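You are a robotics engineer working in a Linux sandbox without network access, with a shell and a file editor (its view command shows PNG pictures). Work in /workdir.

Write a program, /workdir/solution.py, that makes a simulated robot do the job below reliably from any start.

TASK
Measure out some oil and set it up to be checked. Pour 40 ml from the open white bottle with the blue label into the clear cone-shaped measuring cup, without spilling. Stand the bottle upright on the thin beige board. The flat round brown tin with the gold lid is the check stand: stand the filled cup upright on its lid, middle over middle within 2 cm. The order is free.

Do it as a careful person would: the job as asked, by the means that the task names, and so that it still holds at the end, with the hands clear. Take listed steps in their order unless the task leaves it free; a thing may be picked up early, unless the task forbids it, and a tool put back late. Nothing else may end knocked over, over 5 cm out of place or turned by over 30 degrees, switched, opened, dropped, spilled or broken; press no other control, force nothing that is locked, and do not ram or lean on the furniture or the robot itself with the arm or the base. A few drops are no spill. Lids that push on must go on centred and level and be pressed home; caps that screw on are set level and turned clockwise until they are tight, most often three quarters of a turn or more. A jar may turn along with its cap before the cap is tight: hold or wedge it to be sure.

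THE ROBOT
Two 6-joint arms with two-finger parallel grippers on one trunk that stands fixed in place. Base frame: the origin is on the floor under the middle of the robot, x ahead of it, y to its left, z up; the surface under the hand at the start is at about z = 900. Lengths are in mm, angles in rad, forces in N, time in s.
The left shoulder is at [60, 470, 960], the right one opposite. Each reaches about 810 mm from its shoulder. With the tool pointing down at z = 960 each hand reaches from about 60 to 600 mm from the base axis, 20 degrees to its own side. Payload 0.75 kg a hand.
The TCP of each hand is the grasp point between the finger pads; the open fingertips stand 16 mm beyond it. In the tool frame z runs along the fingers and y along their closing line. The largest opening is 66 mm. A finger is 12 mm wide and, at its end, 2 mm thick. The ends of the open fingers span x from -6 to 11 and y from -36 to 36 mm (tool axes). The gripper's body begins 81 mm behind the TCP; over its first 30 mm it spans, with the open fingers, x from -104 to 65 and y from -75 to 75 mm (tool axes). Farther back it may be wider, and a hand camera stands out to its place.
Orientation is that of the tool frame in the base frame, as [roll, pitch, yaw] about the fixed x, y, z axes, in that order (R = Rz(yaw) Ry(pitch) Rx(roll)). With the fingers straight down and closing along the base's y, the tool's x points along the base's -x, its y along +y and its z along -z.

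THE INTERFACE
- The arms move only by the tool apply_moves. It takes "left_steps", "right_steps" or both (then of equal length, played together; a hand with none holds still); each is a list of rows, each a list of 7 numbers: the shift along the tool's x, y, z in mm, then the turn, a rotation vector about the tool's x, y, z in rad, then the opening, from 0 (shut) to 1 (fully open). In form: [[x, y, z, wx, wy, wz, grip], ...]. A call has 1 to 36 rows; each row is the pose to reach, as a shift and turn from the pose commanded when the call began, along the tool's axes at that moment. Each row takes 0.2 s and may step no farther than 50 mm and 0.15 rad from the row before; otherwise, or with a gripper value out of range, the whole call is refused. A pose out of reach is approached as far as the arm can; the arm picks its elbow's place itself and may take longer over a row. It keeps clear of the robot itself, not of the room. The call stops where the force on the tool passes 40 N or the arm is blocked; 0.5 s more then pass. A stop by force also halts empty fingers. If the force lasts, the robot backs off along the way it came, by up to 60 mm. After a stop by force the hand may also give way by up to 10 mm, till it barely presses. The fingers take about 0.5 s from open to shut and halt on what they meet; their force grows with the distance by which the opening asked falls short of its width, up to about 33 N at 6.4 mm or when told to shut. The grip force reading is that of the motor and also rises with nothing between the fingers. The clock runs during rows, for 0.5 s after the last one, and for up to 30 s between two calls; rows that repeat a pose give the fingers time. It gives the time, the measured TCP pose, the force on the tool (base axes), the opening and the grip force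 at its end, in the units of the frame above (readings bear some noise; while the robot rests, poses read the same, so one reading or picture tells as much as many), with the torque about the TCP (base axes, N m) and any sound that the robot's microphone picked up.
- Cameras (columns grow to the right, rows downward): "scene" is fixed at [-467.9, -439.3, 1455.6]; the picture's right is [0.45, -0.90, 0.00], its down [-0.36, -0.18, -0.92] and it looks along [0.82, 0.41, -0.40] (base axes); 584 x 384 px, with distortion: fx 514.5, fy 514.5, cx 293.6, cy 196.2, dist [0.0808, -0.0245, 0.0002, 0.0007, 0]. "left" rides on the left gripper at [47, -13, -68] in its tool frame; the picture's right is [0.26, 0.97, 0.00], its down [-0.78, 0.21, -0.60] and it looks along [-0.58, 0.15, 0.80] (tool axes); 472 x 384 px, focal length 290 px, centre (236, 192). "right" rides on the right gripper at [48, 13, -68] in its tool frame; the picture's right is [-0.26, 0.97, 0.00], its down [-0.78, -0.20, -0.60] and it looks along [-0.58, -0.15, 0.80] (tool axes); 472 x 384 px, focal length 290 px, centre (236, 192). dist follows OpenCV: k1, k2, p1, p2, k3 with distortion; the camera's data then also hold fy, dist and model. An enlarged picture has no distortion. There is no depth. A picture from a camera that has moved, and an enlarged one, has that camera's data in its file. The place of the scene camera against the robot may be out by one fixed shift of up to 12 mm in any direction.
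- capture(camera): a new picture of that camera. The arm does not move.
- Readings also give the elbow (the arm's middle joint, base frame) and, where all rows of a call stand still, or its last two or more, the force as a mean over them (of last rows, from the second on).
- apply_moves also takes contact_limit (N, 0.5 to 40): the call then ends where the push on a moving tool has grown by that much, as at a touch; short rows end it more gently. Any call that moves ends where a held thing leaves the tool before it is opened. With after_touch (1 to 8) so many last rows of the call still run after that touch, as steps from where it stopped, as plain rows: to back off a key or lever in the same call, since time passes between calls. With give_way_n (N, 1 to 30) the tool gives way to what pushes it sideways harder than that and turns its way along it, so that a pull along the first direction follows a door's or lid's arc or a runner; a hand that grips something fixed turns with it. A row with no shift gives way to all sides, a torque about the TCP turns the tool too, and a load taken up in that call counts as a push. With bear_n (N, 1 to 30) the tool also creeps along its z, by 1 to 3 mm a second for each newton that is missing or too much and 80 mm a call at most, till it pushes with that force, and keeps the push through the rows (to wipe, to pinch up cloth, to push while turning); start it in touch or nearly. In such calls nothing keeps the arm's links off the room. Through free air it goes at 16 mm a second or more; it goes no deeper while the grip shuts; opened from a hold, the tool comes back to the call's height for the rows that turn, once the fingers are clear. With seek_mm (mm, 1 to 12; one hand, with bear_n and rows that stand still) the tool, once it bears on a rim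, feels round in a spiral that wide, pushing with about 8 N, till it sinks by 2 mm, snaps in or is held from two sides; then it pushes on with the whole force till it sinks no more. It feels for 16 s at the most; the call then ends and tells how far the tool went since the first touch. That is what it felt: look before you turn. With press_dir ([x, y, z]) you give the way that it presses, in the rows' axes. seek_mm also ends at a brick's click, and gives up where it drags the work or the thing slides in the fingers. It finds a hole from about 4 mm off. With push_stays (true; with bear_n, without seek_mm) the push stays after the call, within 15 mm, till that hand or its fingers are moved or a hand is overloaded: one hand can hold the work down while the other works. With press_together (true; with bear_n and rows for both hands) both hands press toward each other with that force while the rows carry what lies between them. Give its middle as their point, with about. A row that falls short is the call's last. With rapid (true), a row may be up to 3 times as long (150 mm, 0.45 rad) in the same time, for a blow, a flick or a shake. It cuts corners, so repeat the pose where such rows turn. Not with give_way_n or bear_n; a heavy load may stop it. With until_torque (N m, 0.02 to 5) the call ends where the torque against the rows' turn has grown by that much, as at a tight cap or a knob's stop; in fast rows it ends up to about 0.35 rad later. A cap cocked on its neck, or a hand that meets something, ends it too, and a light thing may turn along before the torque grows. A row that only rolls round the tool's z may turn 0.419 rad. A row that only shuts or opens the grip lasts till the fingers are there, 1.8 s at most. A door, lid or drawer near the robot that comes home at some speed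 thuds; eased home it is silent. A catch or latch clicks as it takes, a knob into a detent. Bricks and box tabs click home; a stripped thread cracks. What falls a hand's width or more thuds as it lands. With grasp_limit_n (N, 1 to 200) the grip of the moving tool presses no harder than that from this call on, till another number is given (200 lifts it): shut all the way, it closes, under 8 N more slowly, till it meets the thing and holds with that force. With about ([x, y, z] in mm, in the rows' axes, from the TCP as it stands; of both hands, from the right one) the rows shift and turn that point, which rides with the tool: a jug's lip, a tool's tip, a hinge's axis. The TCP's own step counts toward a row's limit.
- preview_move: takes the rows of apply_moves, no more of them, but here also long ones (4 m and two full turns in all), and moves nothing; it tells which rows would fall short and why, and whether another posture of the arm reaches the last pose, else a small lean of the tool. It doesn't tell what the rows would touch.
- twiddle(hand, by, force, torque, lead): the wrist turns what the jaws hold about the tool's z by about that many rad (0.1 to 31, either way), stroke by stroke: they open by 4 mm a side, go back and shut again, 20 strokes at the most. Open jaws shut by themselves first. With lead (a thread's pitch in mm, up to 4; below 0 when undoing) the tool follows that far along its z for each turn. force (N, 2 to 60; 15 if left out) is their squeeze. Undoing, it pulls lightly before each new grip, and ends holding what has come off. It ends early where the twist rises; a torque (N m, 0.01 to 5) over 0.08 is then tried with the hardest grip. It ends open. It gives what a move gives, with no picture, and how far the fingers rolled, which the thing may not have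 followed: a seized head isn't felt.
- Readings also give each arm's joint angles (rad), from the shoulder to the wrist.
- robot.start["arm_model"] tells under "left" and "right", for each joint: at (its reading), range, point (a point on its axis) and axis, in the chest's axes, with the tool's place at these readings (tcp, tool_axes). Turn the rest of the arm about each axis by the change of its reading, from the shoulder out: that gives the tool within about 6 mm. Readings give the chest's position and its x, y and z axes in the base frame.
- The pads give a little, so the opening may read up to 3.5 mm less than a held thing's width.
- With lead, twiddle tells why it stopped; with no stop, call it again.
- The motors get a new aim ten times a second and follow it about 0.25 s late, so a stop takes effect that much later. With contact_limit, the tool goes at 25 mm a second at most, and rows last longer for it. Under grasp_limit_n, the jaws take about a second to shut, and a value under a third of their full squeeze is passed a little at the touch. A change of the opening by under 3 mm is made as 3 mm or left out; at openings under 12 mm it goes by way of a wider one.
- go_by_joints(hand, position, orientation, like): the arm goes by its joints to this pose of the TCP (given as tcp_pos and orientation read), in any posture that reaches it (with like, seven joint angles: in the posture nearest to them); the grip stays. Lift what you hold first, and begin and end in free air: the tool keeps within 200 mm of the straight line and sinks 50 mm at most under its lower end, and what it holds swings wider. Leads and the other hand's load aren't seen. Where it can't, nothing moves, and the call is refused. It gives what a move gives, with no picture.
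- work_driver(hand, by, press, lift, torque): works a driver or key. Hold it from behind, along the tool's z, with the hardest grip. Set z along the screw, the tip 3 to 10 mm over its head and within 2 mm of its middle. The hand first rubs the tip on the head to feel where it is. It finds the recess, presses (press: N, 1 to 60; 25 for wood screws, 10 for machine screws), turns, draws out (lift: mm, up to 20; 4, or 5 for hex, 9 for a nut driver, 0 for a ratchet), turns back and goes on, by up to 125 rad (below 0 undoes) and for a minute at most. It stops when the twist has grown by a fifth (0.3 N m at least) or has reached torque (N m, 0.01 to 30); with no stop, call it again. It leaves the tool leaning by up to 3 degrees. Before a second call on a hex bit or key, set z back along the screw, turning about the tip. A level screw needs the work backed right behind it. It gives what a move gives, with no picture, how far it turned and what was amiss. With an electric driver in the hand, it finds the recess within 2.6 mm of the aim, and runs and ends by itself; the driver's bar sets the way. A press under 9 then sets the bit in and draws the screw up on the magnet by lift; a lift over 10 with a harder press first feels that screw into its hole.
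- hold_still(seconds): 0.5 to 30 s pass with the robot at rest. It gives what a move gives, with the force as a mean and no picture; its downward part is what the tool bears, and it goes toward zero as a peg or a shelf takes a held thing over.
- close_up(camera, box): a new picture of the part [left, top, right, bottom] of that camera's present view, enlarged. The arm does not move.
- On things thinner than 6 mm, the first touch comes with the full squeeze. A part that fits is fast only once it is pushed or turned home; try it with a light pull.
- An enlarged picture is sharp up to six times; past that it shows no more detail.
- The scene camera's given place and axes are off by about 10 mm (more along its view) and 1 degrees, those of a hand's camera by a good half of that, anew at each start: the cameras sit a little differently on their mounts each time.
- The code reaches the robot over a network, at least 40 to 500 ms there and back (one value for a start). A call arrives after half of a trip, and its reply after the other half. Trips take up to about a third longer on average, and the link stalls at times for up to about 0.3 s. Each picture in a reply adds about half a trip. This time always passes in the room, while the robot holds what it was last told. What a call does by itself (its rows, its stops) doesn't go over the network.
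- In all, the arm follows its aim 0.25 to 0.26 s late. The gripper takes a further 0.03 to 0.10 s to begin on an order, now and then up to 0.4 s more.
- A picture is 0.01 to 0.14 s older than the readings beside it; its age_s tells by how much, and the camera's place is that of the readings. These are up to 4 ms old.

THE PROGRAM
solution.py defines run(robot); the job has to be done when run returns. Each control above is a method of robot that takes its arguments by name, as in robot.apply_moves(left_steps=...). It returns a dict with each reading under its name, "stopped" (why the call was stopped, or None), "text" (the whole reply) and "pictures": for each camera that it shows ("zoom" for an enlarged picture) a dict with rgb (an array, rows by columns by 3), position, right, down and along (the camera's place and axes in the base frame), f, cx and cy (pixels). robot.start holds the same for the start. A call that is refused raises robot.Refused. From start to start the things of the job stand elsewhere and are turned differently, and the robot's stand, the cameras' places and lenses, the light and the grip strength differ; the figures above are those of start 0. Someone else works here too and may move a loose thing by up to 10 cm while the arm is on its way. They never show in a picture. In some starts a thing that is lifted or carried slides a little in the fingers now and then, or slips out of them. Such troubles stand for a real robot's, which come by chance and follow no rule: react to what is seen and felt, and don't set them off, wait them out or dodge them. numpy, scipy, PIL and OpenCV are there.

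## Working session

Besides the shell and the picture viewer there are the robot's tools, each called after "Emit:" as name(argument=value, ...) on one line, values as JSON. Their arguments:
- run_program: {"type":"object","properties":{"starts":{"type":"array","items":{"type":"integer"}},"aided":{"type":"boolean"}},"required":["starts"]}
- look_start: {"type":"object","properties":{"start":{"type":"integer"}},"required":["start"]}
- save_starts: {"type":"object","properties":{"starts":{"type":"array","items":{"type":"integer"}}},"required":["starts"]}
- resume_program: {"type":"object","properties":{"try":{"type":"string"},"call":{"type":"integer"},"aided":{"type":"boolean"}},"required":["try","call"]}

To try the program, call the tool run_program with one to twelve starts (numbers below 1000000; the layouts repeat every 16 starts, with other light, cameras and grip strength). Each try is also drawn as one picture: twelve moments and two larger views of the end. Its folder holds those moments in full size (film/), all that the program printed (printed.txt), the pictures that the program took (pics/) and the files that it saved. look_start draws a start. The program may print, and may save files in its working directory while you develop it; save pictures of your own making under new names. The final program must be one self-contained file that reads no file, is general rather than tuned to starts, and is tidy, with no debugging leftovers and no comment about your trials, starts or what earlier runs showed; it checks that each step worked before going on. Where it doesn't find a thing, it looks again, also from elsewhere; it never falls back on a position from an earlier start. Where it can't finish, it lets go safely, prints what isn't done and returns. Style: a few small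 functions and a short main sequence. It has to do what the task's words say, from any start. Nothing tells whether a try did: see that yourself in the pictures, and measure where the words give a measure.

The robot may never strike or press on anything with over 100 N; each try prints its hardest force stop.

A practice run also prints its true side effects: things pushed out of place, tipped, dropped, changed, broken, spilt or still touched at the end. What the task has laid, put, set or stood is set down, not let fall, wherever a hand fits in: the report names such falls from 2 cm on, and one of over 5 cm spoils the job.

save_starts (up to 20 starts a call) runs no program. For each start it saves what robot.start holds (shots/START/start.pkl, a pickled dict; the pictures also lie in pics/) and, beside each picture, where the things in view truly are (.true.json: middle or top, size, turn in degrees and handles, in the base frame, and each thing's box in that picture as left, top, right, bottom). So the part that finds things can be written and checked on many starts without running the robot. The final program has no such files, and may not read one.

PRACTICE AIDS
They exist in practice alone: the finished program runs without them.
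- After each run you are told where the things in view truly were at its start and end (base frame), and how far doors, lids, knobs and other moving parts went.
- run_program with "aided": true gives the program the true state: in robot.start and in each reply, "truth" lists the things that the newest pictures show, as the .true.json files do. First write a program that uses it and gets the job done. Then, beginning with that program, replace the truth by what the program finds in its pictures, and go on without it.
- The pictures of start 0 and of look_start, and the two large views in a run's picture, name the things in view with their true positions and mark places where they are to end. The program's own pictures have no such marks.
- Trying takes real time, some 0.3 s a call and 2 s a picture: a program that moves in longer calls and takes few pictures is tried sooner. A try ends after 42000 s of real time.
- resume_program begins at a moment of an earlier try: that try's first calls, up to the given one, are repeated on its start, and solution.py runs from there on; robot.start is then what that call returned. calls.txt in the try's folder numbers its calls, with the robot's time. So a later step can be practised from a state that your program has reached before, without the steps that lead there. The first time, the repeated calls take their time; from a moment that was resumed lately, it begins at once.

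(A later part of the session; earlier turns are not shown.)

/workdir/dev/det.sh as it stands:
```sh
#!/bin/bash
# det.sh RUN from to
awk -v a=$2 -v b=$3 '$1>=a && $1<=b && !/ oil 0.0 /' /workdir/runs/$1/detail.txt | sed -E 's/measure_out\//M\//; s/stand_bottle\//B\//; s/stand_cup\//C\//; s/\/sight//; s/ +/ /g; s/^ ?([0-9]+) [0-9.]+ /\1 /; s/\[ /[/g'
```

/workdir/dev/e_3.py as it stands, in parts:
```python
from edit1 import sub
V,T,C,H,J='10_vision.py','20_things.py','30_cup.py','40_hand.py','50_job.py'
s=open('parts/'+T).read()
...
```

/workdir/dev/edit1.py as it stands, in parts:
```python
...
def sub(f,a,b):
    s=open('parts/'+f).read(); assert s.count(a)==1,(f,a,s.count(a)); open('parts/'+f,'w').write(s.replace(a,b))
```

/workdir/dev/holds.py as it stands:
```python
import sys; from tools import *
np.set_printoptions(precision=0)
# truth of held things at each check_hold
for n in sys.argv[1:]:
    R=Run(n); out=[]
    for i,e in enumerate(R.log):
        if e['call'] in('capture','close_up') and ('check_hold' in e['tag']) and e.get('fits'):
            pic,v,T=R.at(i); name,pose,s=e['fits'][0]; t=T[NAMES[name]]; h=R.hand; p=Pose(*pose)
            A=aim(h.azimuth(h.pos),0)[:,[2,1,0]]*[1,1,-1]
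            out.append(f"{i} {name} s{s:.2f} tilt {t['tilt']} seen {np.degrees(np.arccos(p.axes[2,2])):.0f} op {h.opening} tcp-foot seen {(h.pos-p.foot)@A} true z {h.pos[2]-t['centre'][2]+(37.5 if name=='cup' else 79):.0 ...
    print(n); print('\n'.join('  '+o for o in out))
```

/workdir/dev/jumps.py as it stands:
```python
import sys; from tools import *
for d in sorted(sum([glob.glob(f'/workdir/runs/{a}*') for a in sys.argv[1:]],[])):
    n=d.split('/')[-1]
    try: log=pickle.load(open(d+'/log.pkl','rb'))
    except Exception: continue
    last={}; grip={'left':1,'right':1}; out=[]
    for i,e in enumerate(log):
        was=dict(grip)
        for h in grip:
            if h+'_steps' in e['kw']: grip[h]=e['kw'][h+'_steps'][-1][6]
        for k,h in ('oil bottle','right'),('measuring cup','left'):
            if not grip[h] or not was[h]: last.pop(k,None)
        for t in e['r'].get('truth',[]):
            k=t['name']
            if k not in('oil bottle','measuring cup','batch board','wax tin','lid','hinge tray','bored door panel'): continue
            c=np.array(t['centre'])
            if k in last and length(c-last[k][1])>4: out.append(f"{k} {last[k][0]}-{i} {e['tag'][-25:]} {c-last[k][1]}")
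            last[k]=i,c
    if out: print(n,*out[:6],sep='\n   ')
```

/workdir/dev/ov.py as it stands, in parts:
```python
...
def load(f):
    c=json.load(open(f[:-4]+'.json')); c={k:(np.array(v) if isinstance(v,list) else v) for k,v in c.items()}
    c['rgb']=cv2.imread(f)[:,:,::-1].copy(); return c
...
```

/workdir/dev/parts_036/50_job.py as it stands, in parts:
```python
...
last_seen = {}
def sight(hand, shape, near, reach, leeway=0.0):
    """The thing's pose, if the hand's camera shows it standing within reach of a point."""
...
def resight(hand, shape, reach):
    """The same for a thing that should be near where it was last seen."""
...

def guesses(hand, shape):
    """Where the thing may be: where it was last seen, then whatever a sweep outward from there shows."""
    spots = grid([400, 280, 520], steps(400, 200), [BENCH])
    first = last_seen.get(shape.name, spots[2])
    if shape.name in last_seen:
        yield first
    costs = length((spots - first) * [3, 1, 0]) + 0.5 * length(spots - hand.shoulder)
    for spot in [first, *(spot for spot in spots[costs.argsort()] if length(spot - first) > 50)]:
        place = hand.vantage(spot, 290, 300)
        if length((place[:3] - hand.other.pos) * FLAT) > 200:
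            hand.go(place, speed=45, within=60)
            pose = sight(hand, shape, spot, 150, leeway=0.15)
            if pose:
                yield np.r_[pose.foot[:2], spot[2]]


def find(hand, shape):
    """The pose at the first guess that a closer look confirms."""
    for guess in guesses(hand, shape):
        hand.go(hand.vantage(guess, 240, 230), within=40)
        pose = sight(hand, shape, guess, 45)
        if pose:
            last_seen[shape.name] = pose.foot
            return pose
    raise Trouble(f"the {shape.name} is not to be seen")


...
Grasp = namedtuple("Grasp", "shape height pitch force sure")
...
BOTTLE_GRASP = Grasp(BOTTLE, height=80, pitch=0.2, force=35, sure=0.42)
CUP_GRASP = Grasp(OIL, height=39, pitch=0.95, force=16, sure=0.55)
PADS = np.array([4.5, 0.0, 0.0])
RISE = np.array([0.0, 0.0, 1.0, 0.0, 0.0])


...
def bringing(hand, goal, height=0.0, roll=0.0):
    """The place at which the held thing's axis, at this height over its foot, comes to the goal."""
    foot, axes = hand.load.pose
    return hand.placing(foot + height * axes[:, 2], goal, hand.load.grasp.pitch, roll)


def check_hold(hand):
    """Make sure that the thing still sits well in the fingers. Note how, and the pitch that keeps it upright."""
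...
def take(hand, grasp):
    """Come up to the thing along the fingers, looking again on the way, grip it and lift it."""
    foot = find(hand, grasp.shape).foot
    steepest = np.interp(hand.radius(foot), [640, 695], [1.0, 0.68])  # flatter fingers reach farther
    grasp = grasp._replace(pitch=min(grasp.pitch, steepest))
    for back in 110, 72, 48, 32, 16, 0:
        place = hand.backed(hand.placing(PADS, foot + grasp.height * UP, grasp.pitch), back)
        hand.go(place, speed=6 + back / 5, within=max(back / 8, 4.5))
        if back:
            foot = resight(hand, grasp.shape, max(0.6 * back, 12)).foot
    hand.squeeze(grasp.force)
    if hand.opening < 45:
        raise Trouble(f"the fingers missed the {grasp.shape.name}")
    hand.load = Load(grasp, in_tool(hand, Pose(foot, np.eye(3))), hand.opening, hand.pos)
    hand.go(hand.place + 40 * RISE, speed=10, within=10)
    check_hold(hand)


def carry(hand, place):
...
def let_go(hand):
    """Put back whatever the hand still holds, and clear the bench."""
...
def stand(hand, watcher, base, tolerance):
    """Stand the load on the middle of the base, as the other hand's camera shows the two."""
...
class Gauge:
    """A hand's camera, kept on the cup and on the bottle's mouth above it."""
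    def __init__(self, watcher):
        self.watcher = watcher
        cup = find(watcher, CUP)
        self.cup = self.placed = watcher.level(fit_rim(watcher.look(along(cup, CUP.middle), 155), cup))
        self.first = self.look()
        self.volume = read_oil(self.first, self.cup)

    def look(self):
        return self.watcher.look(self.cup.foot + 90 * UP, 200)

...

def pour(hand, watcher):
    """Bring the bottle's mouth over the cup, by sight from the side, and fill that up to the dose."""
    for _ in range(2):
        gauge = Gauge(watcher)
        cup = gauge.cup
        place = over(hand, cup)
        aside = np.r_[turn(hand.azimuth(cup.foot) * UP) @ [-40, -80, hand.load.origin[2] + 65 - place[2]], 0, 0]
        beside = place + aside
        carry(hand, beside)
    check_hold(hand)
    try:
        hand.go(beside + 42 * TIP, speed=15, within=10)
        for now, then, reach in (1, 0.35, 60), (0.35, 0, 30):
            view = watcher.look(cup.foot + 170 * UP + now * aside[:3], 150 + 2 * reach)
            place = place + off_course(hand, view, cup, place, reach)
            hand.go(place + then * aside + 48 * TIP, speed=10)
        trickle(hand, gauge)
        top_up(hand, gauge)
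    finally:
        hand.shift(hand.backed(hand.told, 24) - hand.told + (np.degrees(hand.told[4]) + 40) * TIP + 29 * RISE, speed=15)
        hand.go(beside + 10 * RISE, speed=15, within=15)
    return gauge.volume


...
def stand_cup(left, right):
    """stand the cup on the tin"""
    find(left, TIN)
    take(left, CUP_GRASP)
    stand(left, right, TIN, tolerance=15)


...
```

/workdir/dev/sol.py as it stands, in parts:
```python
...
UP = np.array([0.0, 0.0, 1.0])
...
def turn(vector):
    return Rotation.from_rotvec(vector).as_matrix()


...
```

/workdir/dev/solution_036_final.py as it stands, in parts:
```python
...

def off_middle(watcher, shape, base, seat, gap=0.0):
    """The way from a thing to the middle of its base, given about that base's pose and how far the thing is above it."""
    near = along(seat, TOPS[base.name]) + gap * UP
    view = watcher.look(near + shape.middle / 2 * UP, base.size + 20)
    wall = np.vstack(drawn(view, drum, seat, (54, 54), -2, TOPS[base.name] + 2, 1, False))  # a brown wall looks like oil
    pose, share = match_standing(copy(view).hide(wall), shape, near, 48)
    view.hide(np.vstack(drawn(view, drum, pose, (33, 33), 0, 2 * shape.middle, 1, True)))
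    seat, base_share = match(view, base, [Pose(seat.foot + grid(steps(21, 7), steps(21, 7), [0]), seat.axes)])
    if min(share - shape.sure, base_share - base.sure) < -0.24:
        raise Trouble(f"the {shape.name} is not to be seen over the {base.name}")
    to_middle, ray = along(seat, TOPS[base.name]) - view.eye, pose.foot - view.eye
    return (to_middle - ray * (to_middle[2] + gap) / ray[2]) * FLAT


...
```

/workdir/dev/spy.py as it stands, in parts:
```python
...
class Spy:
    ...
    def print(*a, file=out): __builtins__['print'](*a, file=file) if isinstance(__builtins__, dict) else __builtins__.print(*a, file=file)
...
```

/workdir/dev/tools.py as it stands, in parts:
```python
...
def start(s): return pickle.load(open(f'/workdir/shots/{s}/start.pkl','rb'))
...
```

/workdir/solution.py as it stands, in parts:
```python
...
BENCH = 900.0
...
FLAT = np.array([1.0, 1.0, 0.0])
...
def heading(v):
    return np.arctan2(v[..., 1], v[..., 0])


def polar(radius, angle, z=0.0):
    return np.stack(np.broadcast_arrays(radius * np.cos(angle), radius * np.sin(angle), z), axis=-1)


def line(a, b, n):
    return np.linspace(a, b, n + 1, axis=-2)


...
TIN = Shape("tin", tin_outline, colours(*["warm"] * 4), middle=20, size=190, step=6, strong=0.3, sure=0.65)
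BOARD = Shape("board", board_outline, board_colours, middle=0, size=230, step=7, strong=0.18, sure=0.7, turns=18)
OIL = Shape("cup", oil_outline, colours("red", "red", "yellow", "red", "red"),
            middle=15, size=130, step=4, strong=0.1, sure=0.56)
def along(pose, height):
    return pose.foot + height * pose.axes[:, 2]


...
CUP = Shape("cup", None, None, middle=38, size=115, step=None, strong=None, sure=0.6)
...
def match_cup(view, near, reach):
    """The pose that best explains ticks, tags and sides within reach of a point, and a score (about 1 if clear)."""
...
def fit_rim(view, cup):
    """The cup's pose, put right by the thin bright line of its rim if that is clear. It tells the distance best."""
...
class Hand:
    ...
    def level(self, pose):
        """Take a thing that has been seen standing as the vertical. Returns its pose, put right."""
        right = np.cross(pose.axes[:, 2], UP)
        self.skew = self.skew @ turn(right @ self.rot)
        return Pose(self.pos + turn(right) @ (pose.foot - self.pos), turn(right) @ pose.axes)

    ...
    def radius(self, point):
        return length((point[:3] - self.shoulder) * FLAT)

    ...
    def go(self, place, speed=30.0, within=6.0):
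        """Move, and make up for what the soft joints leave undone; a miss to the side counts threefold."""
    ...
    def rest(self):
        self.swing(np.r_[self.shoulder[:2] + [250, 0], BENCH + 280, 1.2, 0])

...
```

View /workdir/dev/v.png

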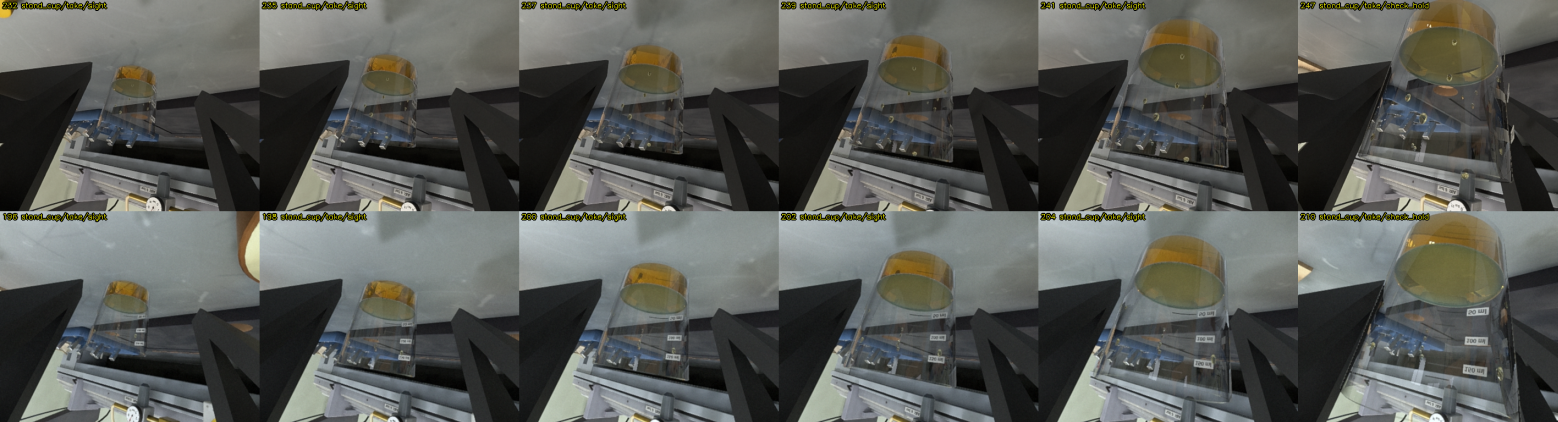

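```bash
cd /workdir/dev; cat > blind.py <<'E'
import sys,glob,os; from tools import *
import sol
np.set_printoptions(precision=0,suppress=True,linewidth=200)
rows=[]
for d in sorted(glob.glob('/workdir/runs/03[2-5]_*')):
    log=pickle.load(open(d+'/log.pkl','rb'))
    f=[np.array(e['fits'][-1][1][0]) for e in log if e['tag'].endswith('stand_cup/take/find/sight') and e.get('fits')]
    a=[np.array(e['fits'][-1][1][0]) for e in log if e['tag'].endswith('stand_cup/take/sight') and e.get('fits')]
    if len(a)!=5: continue
    v=a[-1]-[60,470,0]; A=sol.turn(np.arctan2(v[1],v[0])*UP)
    rows.append([np.hypot(*v[:2]),*np.concatenate([(p-a[-1])@A for p in [f[-1],*a[:3]]])])
r=np.array(rows); r=r[r[:,0].argsort()]; print(r[::2]); print(r.mean(0)); print(r.std(0))
E
python blind.py
```

```text
[[506.  -0.   2.   2.  -0.  -5.  -0.   1.  -4.  -0.   1.  -2.  -1.]
 [532.  -5.   1.   0.  -1.   0.  -2.  -0.   0.  -2.  -0.   0.  -1.]
 [548.   3.   8.  -3.   2.   5.  -2.   1.   3.  -1.   1.   2.  -0.]
 [563.  -3.  -2.   1.  -0.   0.  -2.  -0.  -0.  -1.  -0.   0.  -0.]
 [576.   1.  11.   0.  -1.  -2.   1.   0.  -2.   0.   0.  -1.  -0.]
 [600.  -1.  -5.  -0.  -2.  -4.  -0.  -1.  -3.  -1.   0.  -1.  -1.]
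 [601.  -4.  14.   4.   1.   5.  -2.  -1.   3.  -0.  -0.   2.  -1.]
 [602.  -1.  13.   2.   1.   4.  -1.   0.   3.  -1.  -0.   2.  -0.]
 [630.  -1.  -0.  -1.   1.   2.  -3.   0.   1.  -2.   0.   1.  -1.]
 [635.   2.  -1.  -2.   1.  -1.  -1.   1.  -1.  -1.   0.  -0.  -1.]
 [670.  -4.  -6.   2.  -0.  -1.  -2.  -1.  -0.  -1.  -0.  -0.  -1.]
 [678.  -6.  -0.   3.  -0.   2.  -1.  -1.   1.  -1.  -0.   1.  -1.]]
[598.  -2.   1.   1.   0.  -0.  -1.   0.  -0.  -1.   0.   0.  -1.]
[51.  2.  6.  2.  1.  3.  1.  1.  2.  1.  1.  1.  0.]
```

```bash
cd /workdir/dev; python - <<'E'
from edit1 import sub
J='50_job.py'
sub(J,'''def guesses(hand, shape):''','''def line_up(hand, foot):
    """The empty cup's foot, put right to the side. From as low as the fingers, its picture tells no more than that."""
    view = hand.look(foot + CUP.middle * UP, CUP.size + 40)
    across = polar(1, heading(foot - view.eye) + np.pi / 2)
    return foot + across * ((match_cup(view, foot, 15)[0].foot - foot) @ across)


def guesses(hand, shape):''')
sub(J,'''        pose = sight(hand, shape, guess, 45)
        if pose:
''','''        pose = sight(hand, shape, guess, 45)
        if pose and shape is CUP:
            pose = hand.level(fit_rim(hand.look(along(pose, CUP.middle), CUP.size + 40), pose))
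        if pose:
''')
sub(J,'''        cup = find(watcher, CUP)
        self.cup = self.placed = watcher.level(fit_rim(watcher.look(along(cup, CUP.middle), 155), cup))
''','''        self.cup = self.placed = find(watcher, CUP)
''')
sub(J,'''        if back:
            foot = resight(hand, grasp.shape, max(0.6 * back, 12)).foot
''','''        if back:
            foot = line_up(hand, foot) if grasp.shape is CUP else resight(hand, grasp.shape, max(0.6 * back, 12)).foot
''')
sub(J,'''    hand.go(hand.place + 40 * RISE, speed=10, within=10)
    check_hold(hand)
''','''    hand.go(hand.place + 40 * RISE, speed=10, within=10)
    if grasp.shape is not CUP:  # of the empty cup's hold, only the opening tells
        check_hold(hand)
''')
sub(J,'''CUP_GRASP = Grasp(OIL, height=39, pitch=0.95, force=16, sure=0.55)
''','''CUP_GRASP = Grasp(OIL, height=39, pitch=0.95, force=16, sure=0.55)
EMPTY_CUP_GRASP = CUP_GRASP._replace(shape=CUP)
POUR_REACH, CUP_REACH = 748.0, 720.0  # how far from its shoulder a hand can fill the cup, and take it
''')
sub(J,'''def pour(hand, watcher):
''','''def fetch_cup(hand, helper):
    """Have the cup moved to where the bottle first stood, as far as the helper reaches. The bottle waits on the board."""
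    gap = last_seen.setdefault("gap", hand.load.origin * FLAT + BENCH * UP)
    stand(hand, helper, BOARD, tolerance=22)
    take(helper, EMPTY_CUP_GRASP)
    last_seen["cup"] = min(line(gap, last_seen["cup"], 10), key=lambda spot: max(helper.radius(spot), 640))
    helper.load = helper.load._replace(origin=bringing(helper, last_seen["cup"])[:3])
    let_go(helper)
    take(hand, BOTTLE_GRASP)


def pour(hand, watcher):
''')
sub(J,'''        gauge = Gauge(watcher)
        cup = gauge.cup
''','''        gauge = Gauge(watcher)
        if hand.radius(gauge.cup.foot) > POUR_REACH:
            fetch_cup(hand, watcher)
            gauge = Gauge(watcher)
        cup = gauge.cup
''')
sub(J,'''    find(left, TIN)
    take(left, CUP_GRASP)
    stand(left, right, TIN, tolerance=15)
''','''    hand = left if left.radius(last_seen["cup"]) < CUP_REACH else right
    hand.other.rest()
    find(hand, TIN)
    take(hand, CUP_GRASP)
    stand(hand, hand.other, TIN, tolerance=15)
''')
E
cat > t_force.py <<'E'

# ---- development only: force the rare ways
_fetch = fetch_cup
def fetch_cup(hand, helper):
    global POUR_REACH
    _fetch(hand, helper); POUR_REACH = 748.0; print('FETCHED')
_run0 = run
def run(robot):
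    global POUR_REACH, CUP_REACH
    T = {t['name']: t for t in robot.start.get('truth', [])}
    y = T['measuring cup']['centre'][1] if 'measuring cup' in T else 0
    POUR_REACH, CUP_REACH = (748.0, 720.0) if y > 90 else (500.0, 720.0) if y > 10 else (748.0, 560.0)
    print('FORCE', POUR_REACH, CUP_REACH)
    _run0(robot)
E
./build.sh dev/t_force.py dev/spy.py; python -m py_compile ../solution.py && echo ok
```

```text
ok
```

```bash
cd /workdir/dev; python - <<'E'
from edit1 import sub
J='50_job.py'
sub(J,'''    hand = left if left.radius(last_seen["cup"]) < CUP_REACH else right
    hand.other.rest()
    find(hand, TIN)
    take(hand, CUP_GRASP)
    stand(hand, hand.other, TIN, tolerance=15)
''','''    hand, watcher = left, right
    if left.radius(last_seen["cup"]) > CUP_REACH:
        left.rest()
        hand, watcher = right, left
    find(hand, TIN)
    take(hand, CUP_GRASP)
    stand(hand, watcher, TIN, tolerance=15)
''')
E
./build.sh dev/t_force.py dev/spy.py; python -m py_compile ../solution.py && echo ok
```

```text
ok
```

Emit:
run_program(starts=[107,115,124,117,119], aided=true)

```text
start 107: the program ran to its end; ended at 368 s after 303 calls; force stops 0; side effects: none; picture: runs/037_start107/film.png
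truly, at the start (base frame, mm): oil bottle middle [455.0, 6.0, 979.0], turned -14.0 degrees; measuring cup middle [520.0, 96.0, 938.0], turned 14.0 degrees; batch board middle [370.0, -225.0, 903.0], turned -5.0 degrees; wax tin middle [368.0, 137.0, 914.0], turned 31.0 degrees; lid middle [350.0, 20.0, 908.0], turned -90.0 degrees; hinge arm middle [597.0, -179.0, 940.0], turned to -0.0 degrees (shut 0.0, open 100.0); hinge arm middle [597.0, -261.0, 940.0], turned to -0.0 degrees (shut 0.0, open 100.0); cup hinge middle [615.0, -178.0, 910.0], turned -88.0 degrees
truly, at the end (base frame, mm): oil bottle middle [366.0, -226.0, 985.0], turned -37.0 degrees; measuring cup middle [370.0, 137.0, 966.0], turned 14.0 degrees; batch board middle [370.0, -225.0, 903.0], turned -5.0 degrees; wax tin middle [368.0, 137.0, 914.0], turned 31.0 degrees; lid middle [350.0, 20.0, 908.0], turned -90.0 degrees; hinge arm middle [597.0, -179.0, 940.0], turned to -0.0 degrees (shut 0.0, open 100.0); cup hinge middle [615.0, -178.0, 910.0], turned -88.0 degrees; hinge arm middle [597.0, -261.0, 940.0], turned to -0.0 degrees (shut 0.0, open 100.0)
truly, parts that move: hinge arm turns from 0 (shut) to 100 (open) degrees: -0 at the start, -0 to -0 on the way, -0 at the end; hinge arm turns from 0 (shut) to 100 (open) degrees: -0 at the start, -0 to -0 on the way, -0 at the end; drill bit turns from 0 (shut) to 360 (open) degrees: 0 at the start, 0 to 0 on the way, 0 at the end; drill head slides from 0 (shut) to 192 (open) mm: -0 at the start, -0 to -0 on the way, -0 at the end; third depth wheel turns from 0 (shut) to 180 (open) degrees: 180 at the start, 180 to 180 on the way, 180 at the end; hinge arm turns from 0 (shut) to 100 (open) degrees: -0 at the start, -0 to -0 on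 the way, -0 at the end; hinge arm turns from 0 (shut) to 100 (open) degrees: -0 at the start, -0 to -0 on the way, -0 at the end; hinge arm turns from 0 (shut) to 100 (open) degrees: -0 at the start, -0 to -0 on the way, -0 at the end
0 FORCE 748.0 720.0
168 The cup holds 40 ml.
196 The bottle stands on the board, 4 mm from its middle.
222 Trouble: the cup has slipped.
303 The cup stands on the tin, 2 mm from its middle.

start 115: the program ran to its end; ended at 453 s after 392 calls; force stops 0; side effects: none; picture: runs/037_start115/film.png
truly, at the start (base frame, mm): oil bottle middle [468.0, -79.0, 979.0], turned 35.0 degrees; measuring cup middle [428.0, 58.0, 938.0], turned 98.0 degrees; batch board middle [304.0, -324.0, 903.0], turned -57.0 degrees; wax tin middle [306.0, 75.0, 914.0], turned 144.0 degrees; lid middle [300.0, -130.0, 908.0], turned -90.0 degrees; hinge arm middle [547.0, -329.0, 940.0], turned to -0.0 degrees (shut 0.0, open 100.0); cup hinge middle [565.0, -328.0, 910.0], turned -88.0 degrees; hinge arm middle [547.0, -411.0, 940.0], turned to -0.0 degrees (shut 0.0, open 100.0); hinge arm middle [625.0, -329.0, 940.0], turned to -0.0 degrees (shut 0.0, open 100.0); cup hinge middle [565.0, -412.0, 910.0], turned -93.0 degrees
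truly, at the end (base frame, mm): oil bottle middle [302.0, -327.0, 985.0], turned 24.0 degrees; measuring cup middle [305.0, 74.0, 966.0], turned 90.0 degrees; batch board middle [304.0, -324.0, 903.0], turned -57.0 degrees; wax tin middle [306.0, 75.0, 914.0], turned 144.0 degrees; lid middle [300.0, -130.0, 908.0], turned -90.0 degrees; hinge arm middle [547.0, -329.0, 940.0], turned to -0.0 degrees (shut 0.0, open 100.0)
truly, parts that move: hinge arm turns from 0 (shut) to 100 (open) degrees: -0 at the start, -0 to -0 on the way, -0 at the end; hinge arm turns from 0 (shut) to 100 (open) degrees: -0 at the start, -0 to -0 on the way, -0 at the end; hinge arm turns from 0 (shut) to 100 (open) degrees: -0 at the start, -0 to -0 on the way, -0 at the end; drill bit turns from 0 (shut) to 360 (open) degrees: 0 at the start, 0 to 0 on the way, 0 at the end; drill head slides from 0 (shut) to 192 (open) mm: -0 at the start, -0 to -0 on the way, -0 at the end; hinge arm turns from 0 (shut) to 100 (open) degrees: -0 at the start, -0 to -0 on the way, -0 at the end; third depth wheel turns from 0 (shut) to 180 (open) degrees: 180 at the start, 180 to 180 on the way, 180 at the end; hinge arm turns from 0 (shut) to 100 (open) degrees: -0 at the start, -0 to -0 on the way, -0 at the end
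0 FORCE 500.0 720.0
83 The bottle stands on the board, 6 mm from its middle.
135 SHORT measure_out/pour/fetch_cup/fetch_cup/take/go ["right hand out of reach, approached as far as the arm can: row 9 (row 9: the arm would meet the robot's body; short by 6.0 mm and "]
149 FETCHED
287 The cup holds 39 ml.
334 The bottle stands on the board, 5 mm from its middle.
392 The cup stands on the tin, 2 mm from its middle.

start 124: the program ran to its end; ended at 430 s after 435 calls; force stops 0; side effects: none; picture: runs/037_start124/film.png
truly, at the start (base frame, mm): oil bottle middle [408.0, -151.0, 979.0], turned 15.0 degrees; measuring cup middle [438.0, 68.0, 938.0], turned -122.0 degrees; batch board middle [409.0, -374.0, 903.0], turned -116.0 degrees; wax tin middle [316.0, 42.0, 914.0], turned 91.0 degrees; lid middle [300.0, -130.0, 908.0], turned -90.0 degrees; second cup bit middle [396.0, 809.0, 1102.0], turned to 0.0 degrees (shut 0.0, open 360.0); second boring head middle [394.0, 809.0, 1290.0], slid to -0.0 (shut 0.0, open 192.0); second depth wheel middle [350.0, 809.0, 1398.0], turned to 180.0 degrees (shut 0.0, open 180.0); hinge arm middle [547.0, -329.0, 940.0], turned to -0.0 degrees (shut 0.0, open 100.0); door panel middle [644.0, 328.0, 963.0], turned -90.0 degrees; door panel middle [644.0, 331.0, 945.0], turned -91.0 degrees; door panel middle [645.0, 337.0, 927.0], turned -89.0 degrees
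truly, at the end (base frame, mm): oil bottle middle [409.0, -374.0, 985.0], turned -15.0 degrees; measuring cup middle [321.0, 45.0, 966.0], turned -135.0 degrees; batch board middle [409.0, -374.0, 903.0], turned -116.0 degrees; wax tin middle [316.0, 42.0, 914.0], turned 91.0 degrees; lid middle [300.0, -130.0, 908.0], turned -90.0 degrees; hinge arm middle [547.0, -329.0, 940.0], turned to -0.0 degrees (shut 0.0, open 100.0); cup hinge middle [565.0, -328.0, 910.0], turned -88.0 degrees
truly, parts that move: second cup bit turns from 0 (shut) to 360 (open) degrees: 0 at the start, 0 to 0 on the way, 0 at the end; second boring head slides from 0 (shut) to 192 (open) mm: -0 at the start, -0 to -0 on the way, -0 at the end; second depth wheel turns from 0 (shut) to 180 (open) degrees: 180 at the start, 180 to 180 on the way, 180 at the end; hinge arm turns from 0 (shut) to 100 (open) degrees: -0 at the start, -0 to -0 on the way, -0 at the end; hinge arm turns from 0 (shut) to 100 (open) degrees: -0 at the start, -0 to -0 on the way, -0 at the end; hinge arm turns from 0 (shut) to 100 (open) degrees: -0 at the start, -0 to -0 on the way, -0 at the end; hinge arm turns from 0 (shut) to 100 (open) degrees: -0 at the start, -0 to -0 on the way, -0 at the end; hinge arm turns from 0 (shut) to 100 (open) degrees: -0 at the start, -0 to -0 on the way, -0 at the end
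0 FORCE 500.0 720.0
89 The bottle stands on the board, 4 mm from its middle.
156 FETCHED
283 The cup holds 41 ml.
327 SHORT stand_bottle/stand/release/go ["right hand out of reach, approached as far as the arm can: row 3 (row 3: the arm can't take that pose from this posture; short by "]
330 The bottle stands on the board, 3 mm from its middle.
355 Trouble: the cup has slipped.
435 The cup stands on the tin, 6 mm from its middle.

start 117: the program ran to its end; ended at 246 s after 280 calls; force stops 0; side effects: none; picture: runs/037_start117/film.png
truly, at the start (base frame, mm): oil bottle middle [432.0, -154.0, 979.0], turned -121.0 degrees; measuring cup middle [516.0, -38.0, 938.0], turned 117.0 degrees; batch board middle [425.0, -341.0, 903.0], turned 26.0 degrees; wax tin middle [363.0, 110.0, 914.0], turned 84.0 degrees; lid middle [350.0, -130.0, 908.0], turned -90.0 degrees; hinge arm middle [597.0, -329.0, 940.0], turned to -0.0 degrees (shut 0.0, open 100.0); cup hinge middle [615.0, -328.0, 910.0], turned -88.0 degrees; hinge arm middle [597.0, -411.0, 940.0], turned to -0.0 degrees (shut 0.0, open 100.0)
truly, at the end (base frame, mm): oil bottle middle [420.0, -340.0, 985.0], turned -139.0 degrees; measuring cup middle [358.0, 107.0, 966.0], turned 136.0 degrees; batch board middle [425.0, -341.0, 903.0], turned 26.0 degrees; wax tin middle [363.0, 110.0, 914.0], turned 84.0 degrees; lid middle [350.0, -130.0, 908.0], turned -90.0 degrees
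truly, parts that move: hinge arm turns from 0 (shut) to 100 (open) degrees: -0 at the start, -0 to -0 on the way, -0 at the end; hinge arm turns from 0 (shut) to 100 (open) degrees: -0 at the start, -0 to -0 on the way, -0 at the end; drill head slides from 0 (shut) to 192 (open) mm: -0 at the start, -0 to -0 on the way, -0 at the end; third depth wheel turns from 0 (shut) to 180 (open) degrees: 180 at the start, 180 to 180 on the way, 180 at the end; hinge arm turns from 0 (shut) to 100 (open) degrees: -0 at the start, -0 to -0 on the way, -0 at the end; hinge arm turns from 0 (shut) to 100 (open) degrees: -0 at the start, -0 to -0 on the way, -0 at the end; hinge arm turns from 0 (shut) to 100 (open) degrees: -0 at the start, -0 to -0 on the way, -0 at the end; hinge arm turns from 0 (shut) to 100 (open) degrees: -0 at the start, -0 to -0 on the way, -0 at the end
0 FORCE 748.0 560.0
175 The cup holds 40 ml.
224 The bottle stands on the board, 5 mm from its middle.
280 The cup stands on the tin, 6 mm from its middle.

start 119: the program ran to its end; ended at 691 s after 693 calls; force stops 0; side effects: none; picture: runs/037_start119/film.png
truly, at the start (base frame, mm): oil bottle middle [400.0, -190.0, 979.0], turned -90.0 degrees; measuring cup middle [425.0, -99.0, 938.0], turned 46.0 degrees; batch board middle [367.0, -330.0, 903.0], turned 59.0 degrees; wax tin middle [369.0, 212.0, 914.0], turned 40.0 degrees; lid middle [300.0, -130.0, 908.0], turned -90.0 degrees; hinge arm middle [547.0, -329.0, 940.0], turned to -0.0 degrees (shut 0.0, open 100.0); cup hinge middle [565.0, -328.0, 910.0], turned -88.0 degrees; hinge arm middle [547.0, -411.0, 940.0], turned to -0.0 degrees (shut 0.0, open 100.0); hinge arm middle [625.0, -329.0, 940.0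], turned to -0.0 degrees (shut 0.0, open 100.0); door panel middle [644.0, 328.0, 963.0], turned -90.0 degrees; door panel middle [644.0, 331.0, 945.0], turned -91.0 degrees; cup hinge middle [565.0, -412.0, 910.0], turned -93.0 degrees; door panel middle [645.0, 337.0, 927.0], turned -89.0 degrees
truly, at the end (base frame, mm): oil bottle middle [369.0, -329.0, 985.0], turned -102.0 degrees; measuring cup middle [451.0, -78.0, 938.0], turned 47.0 degrees; batch board middle [367.0, -330.0, 903.0], turned 59.0 degrees; wax tin middle [369.0, 212.0, 914.0], turned 40.0 degrees; hinge arm middle [547.0, -411.0, 940.0], turned to -0.0 degrees (shut 0.0, open 100.0); drill bit middle [395.0, -800.0, 1119.0], turned to 0.0 degrees (shut 0.0, open 360.0); hinge arm middle [547.0, -329.0, 940.0], turned to -0.0 degrees (shut 0.0, open 100.0); drill head middle [393.0, -800.0, 1306.0], slid to -0.0 (shut 0.0, open 192.0); cup hinge middle [565.0, -412.0, 910.0], turned -93.0 degrees; cup hinge middle [565.0, -328.0, 910.0], turned -88.0 degrees; hinge arm middle [625.0, -412.0, 940.0], turned to -0.0 degrees (shut 0.0, open 100.0); third depth wheel middle [349.0, -800.0, 1398.0], turned to 180.0 degrees (shut 0.0, open 180.0); hinge arm middle [625.0, -329.0, 940.0], turned to -0.0 degrees (shut 0.0, open 100.0); door panel middle [644.0, 328.0, 963.0], turned -90.0 degrees; cup hinge middle [643.0, -412.0, 910.0], turned -90.0 degrees; lid middle [300.0, -130.0, 908.0], turned -90.0 degrees
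truly, parts that move: hinge arm turns from 0 (shut) to 100 (open) degrees: -0 at the start, -0 to -0 on the way, -0 at the end; hinge arm turns from 0 (shut) to 100 (open) degrees: -0 at the start, -0 to -0 on the way, -0 at the end; hinge arm turns from 0 (shut) to 100 (open) degrees: -0 at the start, -0 to -0 on the way, -0 at the end; drill bit turns from 0 (shut) to 360 (open) degrees: 0 at the start, 0 to 0 on the way, 0 at the end; drill head slides from 0 (shut) to 192 (open) mm: -0 at the start, -0 to -0 on the way, -0 at the end; hinge arm turns from 0 (shut) to 100 (open) degrees: -0 at the start, -0 to -0 on the way, -0 at the end; third depth wheel turns from 0 (shut) to 180 (open) degrees: 180 at the start, 180 to 180 on the way, 180 at the end; hinge arm turns from 0 (shut) to 100 (open) degrees: -0 at the start, -0 to -0 on the way, -0 at the end
0 FORCE 748.0 560.0
175 The cup holds 40 ml.
202 The bottle stands on the board, 3 mm from its middle.
234 SHORT stand_cup/stand/carry/go ['right hand out of reach, approached as far as the arm can: row 11 (row 11: the arm is stretched; short by 13.0 mm and 0.0 rad)']
234 Trouble: it found no way there; nothing moved.
292 SHORT stand_cup/stand/carry/go ['right hand out of reach, approached as far as the arm can: row 11 (row 11: the arm is stretched; short by 14.0 mm and 0.0 rad)']
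292 Trouble: it found no way there; nothing moved.
352 SHORT stand_cup/stand/carry/go ['right hand out of reach, approached as far as the arm can: row 10 (row 10: the arm is stretched; short by 10.0 mm and 0.0 rad)']
352 Trouble: it found no way there; nothing moved.
412 SHORT stand_cup/stand/carry/go ['right hand out of reach, approached as far as the arm can: row 10 (row 10: the arm is stretched; short by 11.0 mm and 0.0 rad)']
412 Trouble: it found no way there; nothing moved.
472 SHORT stand_cup/stand/carry/go ['right hand out of reach, approached as far as the arm can: row 10 (row 10: the arm is stretched; short by 15.0 mm and 0.0 rad)']
472 Trouble: it found no way there; nothing moved.
531 SHORT stand_cup/stand/carry/go ['right hand out of reach, approached as far as the arm can: row 10 (row 10: the arm is stretched; short by 15.0 mm and 0.0 rad)']
531 Trouble: it found no way there; nothing moved.
590 SHORT stand_cup/stand/carry/go ['right hand out of reach, approached as far as the arm can: row 9 (row 9: the arm is stretched; short by 11.0 mm and 0.0 rad)']
590 Trouble: it found no way there; nothing moved.
649 SHORT stand_cup/stand/carry/go ['right hand out of reach, approached as far as the arm can: row 9 (row 9: the arm is stretched; short by 12.0 mm and 0.0 rad)']
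649 Trouble: it found no way there; nothing moved.
685 Not done: stand the cup on the tin.
```

```bash
cd /workdir/dev; python holds.py 037_start107 037_start124 | grep -v bottle; for r in 115 124; do ./det.sh 037_start$r 85 140 | grep " cup " | sed -E 's/M\/pour\/fetch_cup\/fetch_cup\///' | cut -c1-110; done; python jumps.py 037 | cut -c1-100 | head -16
```

```text
037_start107
  218 cup s0.85 tilt 1 seen 1 op 59.7 tcp-foot seen [ 4. -1. 41.] true z 41
  222 cup s0.34 tilt 24 seen 3 op 60.5 tcp-foot seen [-3.  1. 48.] true z 51
  274 cup s0.75 tilt 1 seen 2 op 60.5 tcp-foot seen [ 5.  1. 40.] true z 42
  278 cup s0.88 tilt 1 seen 2 op 60.5 tcp-foot seen [ 3.  0. 42.] true z 43
037_start124
  355 cup s0.50 tilt 0 seen 15 op 58.7 tcp-foot seen [16. -1. 40.] true z 43
  402 cup s0.65 tilt 0 seen 1 op 59.9 tcp-foot seen [ 3. -1. 42.] true z 49
  406 cup s0.70 tilt 1 seen 1 op 59.9 tcp-foot seen [ 3. -0. 43.] true z 48
85 take/find cup 1.01 [431.7 72.1 901.1] err [3.7 14.1 1.1] tilt 0.9
86 take/find cup 1.00 [430.3 73.4 896.9] err [2.3 15.4 -3.1] tilt 0.3
88 take/line_up cup 0.84 [429.9 71.5 894.3] err [1.9 13.5 -5.7] tilt 2.0
90 take/line_up cup 0.77 [428.8 69.1 895.3] err [0.8 11.1 -4.7] tilt 1.3
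92 take/line_up cup 0.78 [430.2 66.7 894.3] err [2.2 8.7 -5.7] tilt 2.6
94 take/line_up cup 0.79 [428.6 67.3 897.3] err [0.6 9.3 -2.7] tilt 3.5
96 take/line_up cup 0.70 [429.9 65. 895.7] err [1.9 7. -4.3] tilt 0.6
91 take/find cup 1.28 [437. 62.7 897.2] err [-1. -5.3 -2.8] tilt 1.5
92 take/find cup 1.00 [436.9 65.4 908.4] err [-1.1 -2.6 8.4] tilt 2.3
95 take/line_up cup 1.15 [435.6 69.8 901.5] err [-2.4 1.8 1.5] tilt 1.8
97 take/line_up cup 1.10 [433.7 68.4 903.5] err [-4.3 0.4 3.5] tilt 1.1
99 take/line_up cup 1.11 [436.1 68.5 904.1] err [-1.9 0.5 4.1] tilt 0.8
101 take/line_up cup 1.10 [436.1 68.7 903.9] err [-1.9 0.7 3.9] tilt 1.1
103 take/line_up cup 0.90 [435.2 68.7 903.7] err [-2.8 0.7 3.7] tilt 1.1
037_start117
   measuring cup 244-245 stand_cup/take/go [ 1.  0. 23.]
   measuring cup 246-247 stand_cup/take/go [ 0.  1. 14.]
   measuring cup 248-249 stand_cup/stand/carry/go [-2. -3. 65.]
   measuring cup 249-250 stand_cup/stand/carry/go [-168.  124.   27.]
   measuring cup 250-251 stand_cup/stand/carry/go [  1.   5. -25.]
   measuring cup 251-252 stand_cup/stand/carry/go [14. 26. -6.]
037_start119
   measuring cup 228-229 stand_cup/take/go [-2. -2. 20.]
   measuring cup 229-230 stand_cup/take/go [ 2.  2. 20.]
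   measuring cup 231-232 stand_cup/stand/carry/go [ 3.  4. 58.]
   measuring cup 232-233 stand_cup/stand/carry/go [-151.  100.   19.]
   measuring cup 233-234 stand_cup/stand/carry/go [ 58. 136. -10.]
   measuring cup 240-241 let_go/carry/go [ -61. -135.  -12.]
```

```bash
cd /workdir/dev; python - <<'E'
from edit1 import sub
J='50_job.py'
sub(J,'''def off_middle(watcher''','''def move_cup(hand, grasp, spot):
    """Stand the cup on the bench at this spot, or as near to it as the hand reaches."""
    take(hand, grasp)
    last_seen["cup"] = min(line(spot, last_seen["cup"], 10), key=lambda point: max(hand.radius(point), 640))
    hand.load = hand.load._replace(origin=bringing(hand, last_seen["cup"])[:3])
    let_go(hand)


def off_middle(watcher''')
sub(J,'''    """Have the cup moved to where the bottle first stood, as far as the helper reaches. The bottle waits on the board."""''','''    """Have the cup moved to where the bottle first stood, while that waits on the board."""''')
sub(J,'''    take(helper, EMPTY_CUP_GRASP)
    last_seen["cup"] = min(line(gap, last_seen["cup"], 10), key=lambda spot: max(helper.radius(spot), 640))
    helper.load = helper.load._replace(origin=bringing(helper, last_seen["cup"])[:3])
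    let_go(helper)
''','''    move_cup(helper, EMPTY_CUP_GRASP, gap)
''')
sub(J,'''    hand, watcher = left, right
    if left.radius(last_seen["cup"]) > CUP_REACH:
        left.rest()
        hand, watcher = right, left
    find(hand, TIN)
    take(hand, CUP_GRASP)
    stand(hand, watcher, TIN, tolerance=15)
''','''    tin = find(left, TIN)
    if left.radius(last_seen["cup"]) > CUP_REACH:
        left.rest()
        move_cup(right, CUP_GRASP, (last_seen["cup"] + tin.foot) / 2)
    take(left, CUP_GRASP)
    stand(left, right, TIN, tolerance=15)
''')
E
cat > t_force.py <<'E'

# ---- development only: force the rare ways
_move = move_cup
def move_cup(hand, grasp, spot):
    global POUR_REACH, CUP_REACH
    _move(hand, grasp, spot); POUR_REACH, CUP_REACH = 748.0, 720.0; print('MOVED', last_seen['cup'].round())
_run0 = run
def run(robot):
    global POUR_REACH, CUP_REACH
    T = {t['name']: t for t in robot.start.get('truth', [])}
    y = T['measuring cup']['centre'][1] if 'measuring cup' in T else 0
    POUR_REACH, CUP_REACH = (500.0, 720.0) if y > 10 else (748.0, 560.0)
    _run0(robot)
E
./build.sh dev/t_force.py dev/spy.py; python -m py_compile ../solution.py && echo ok
```

```text
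ok
```

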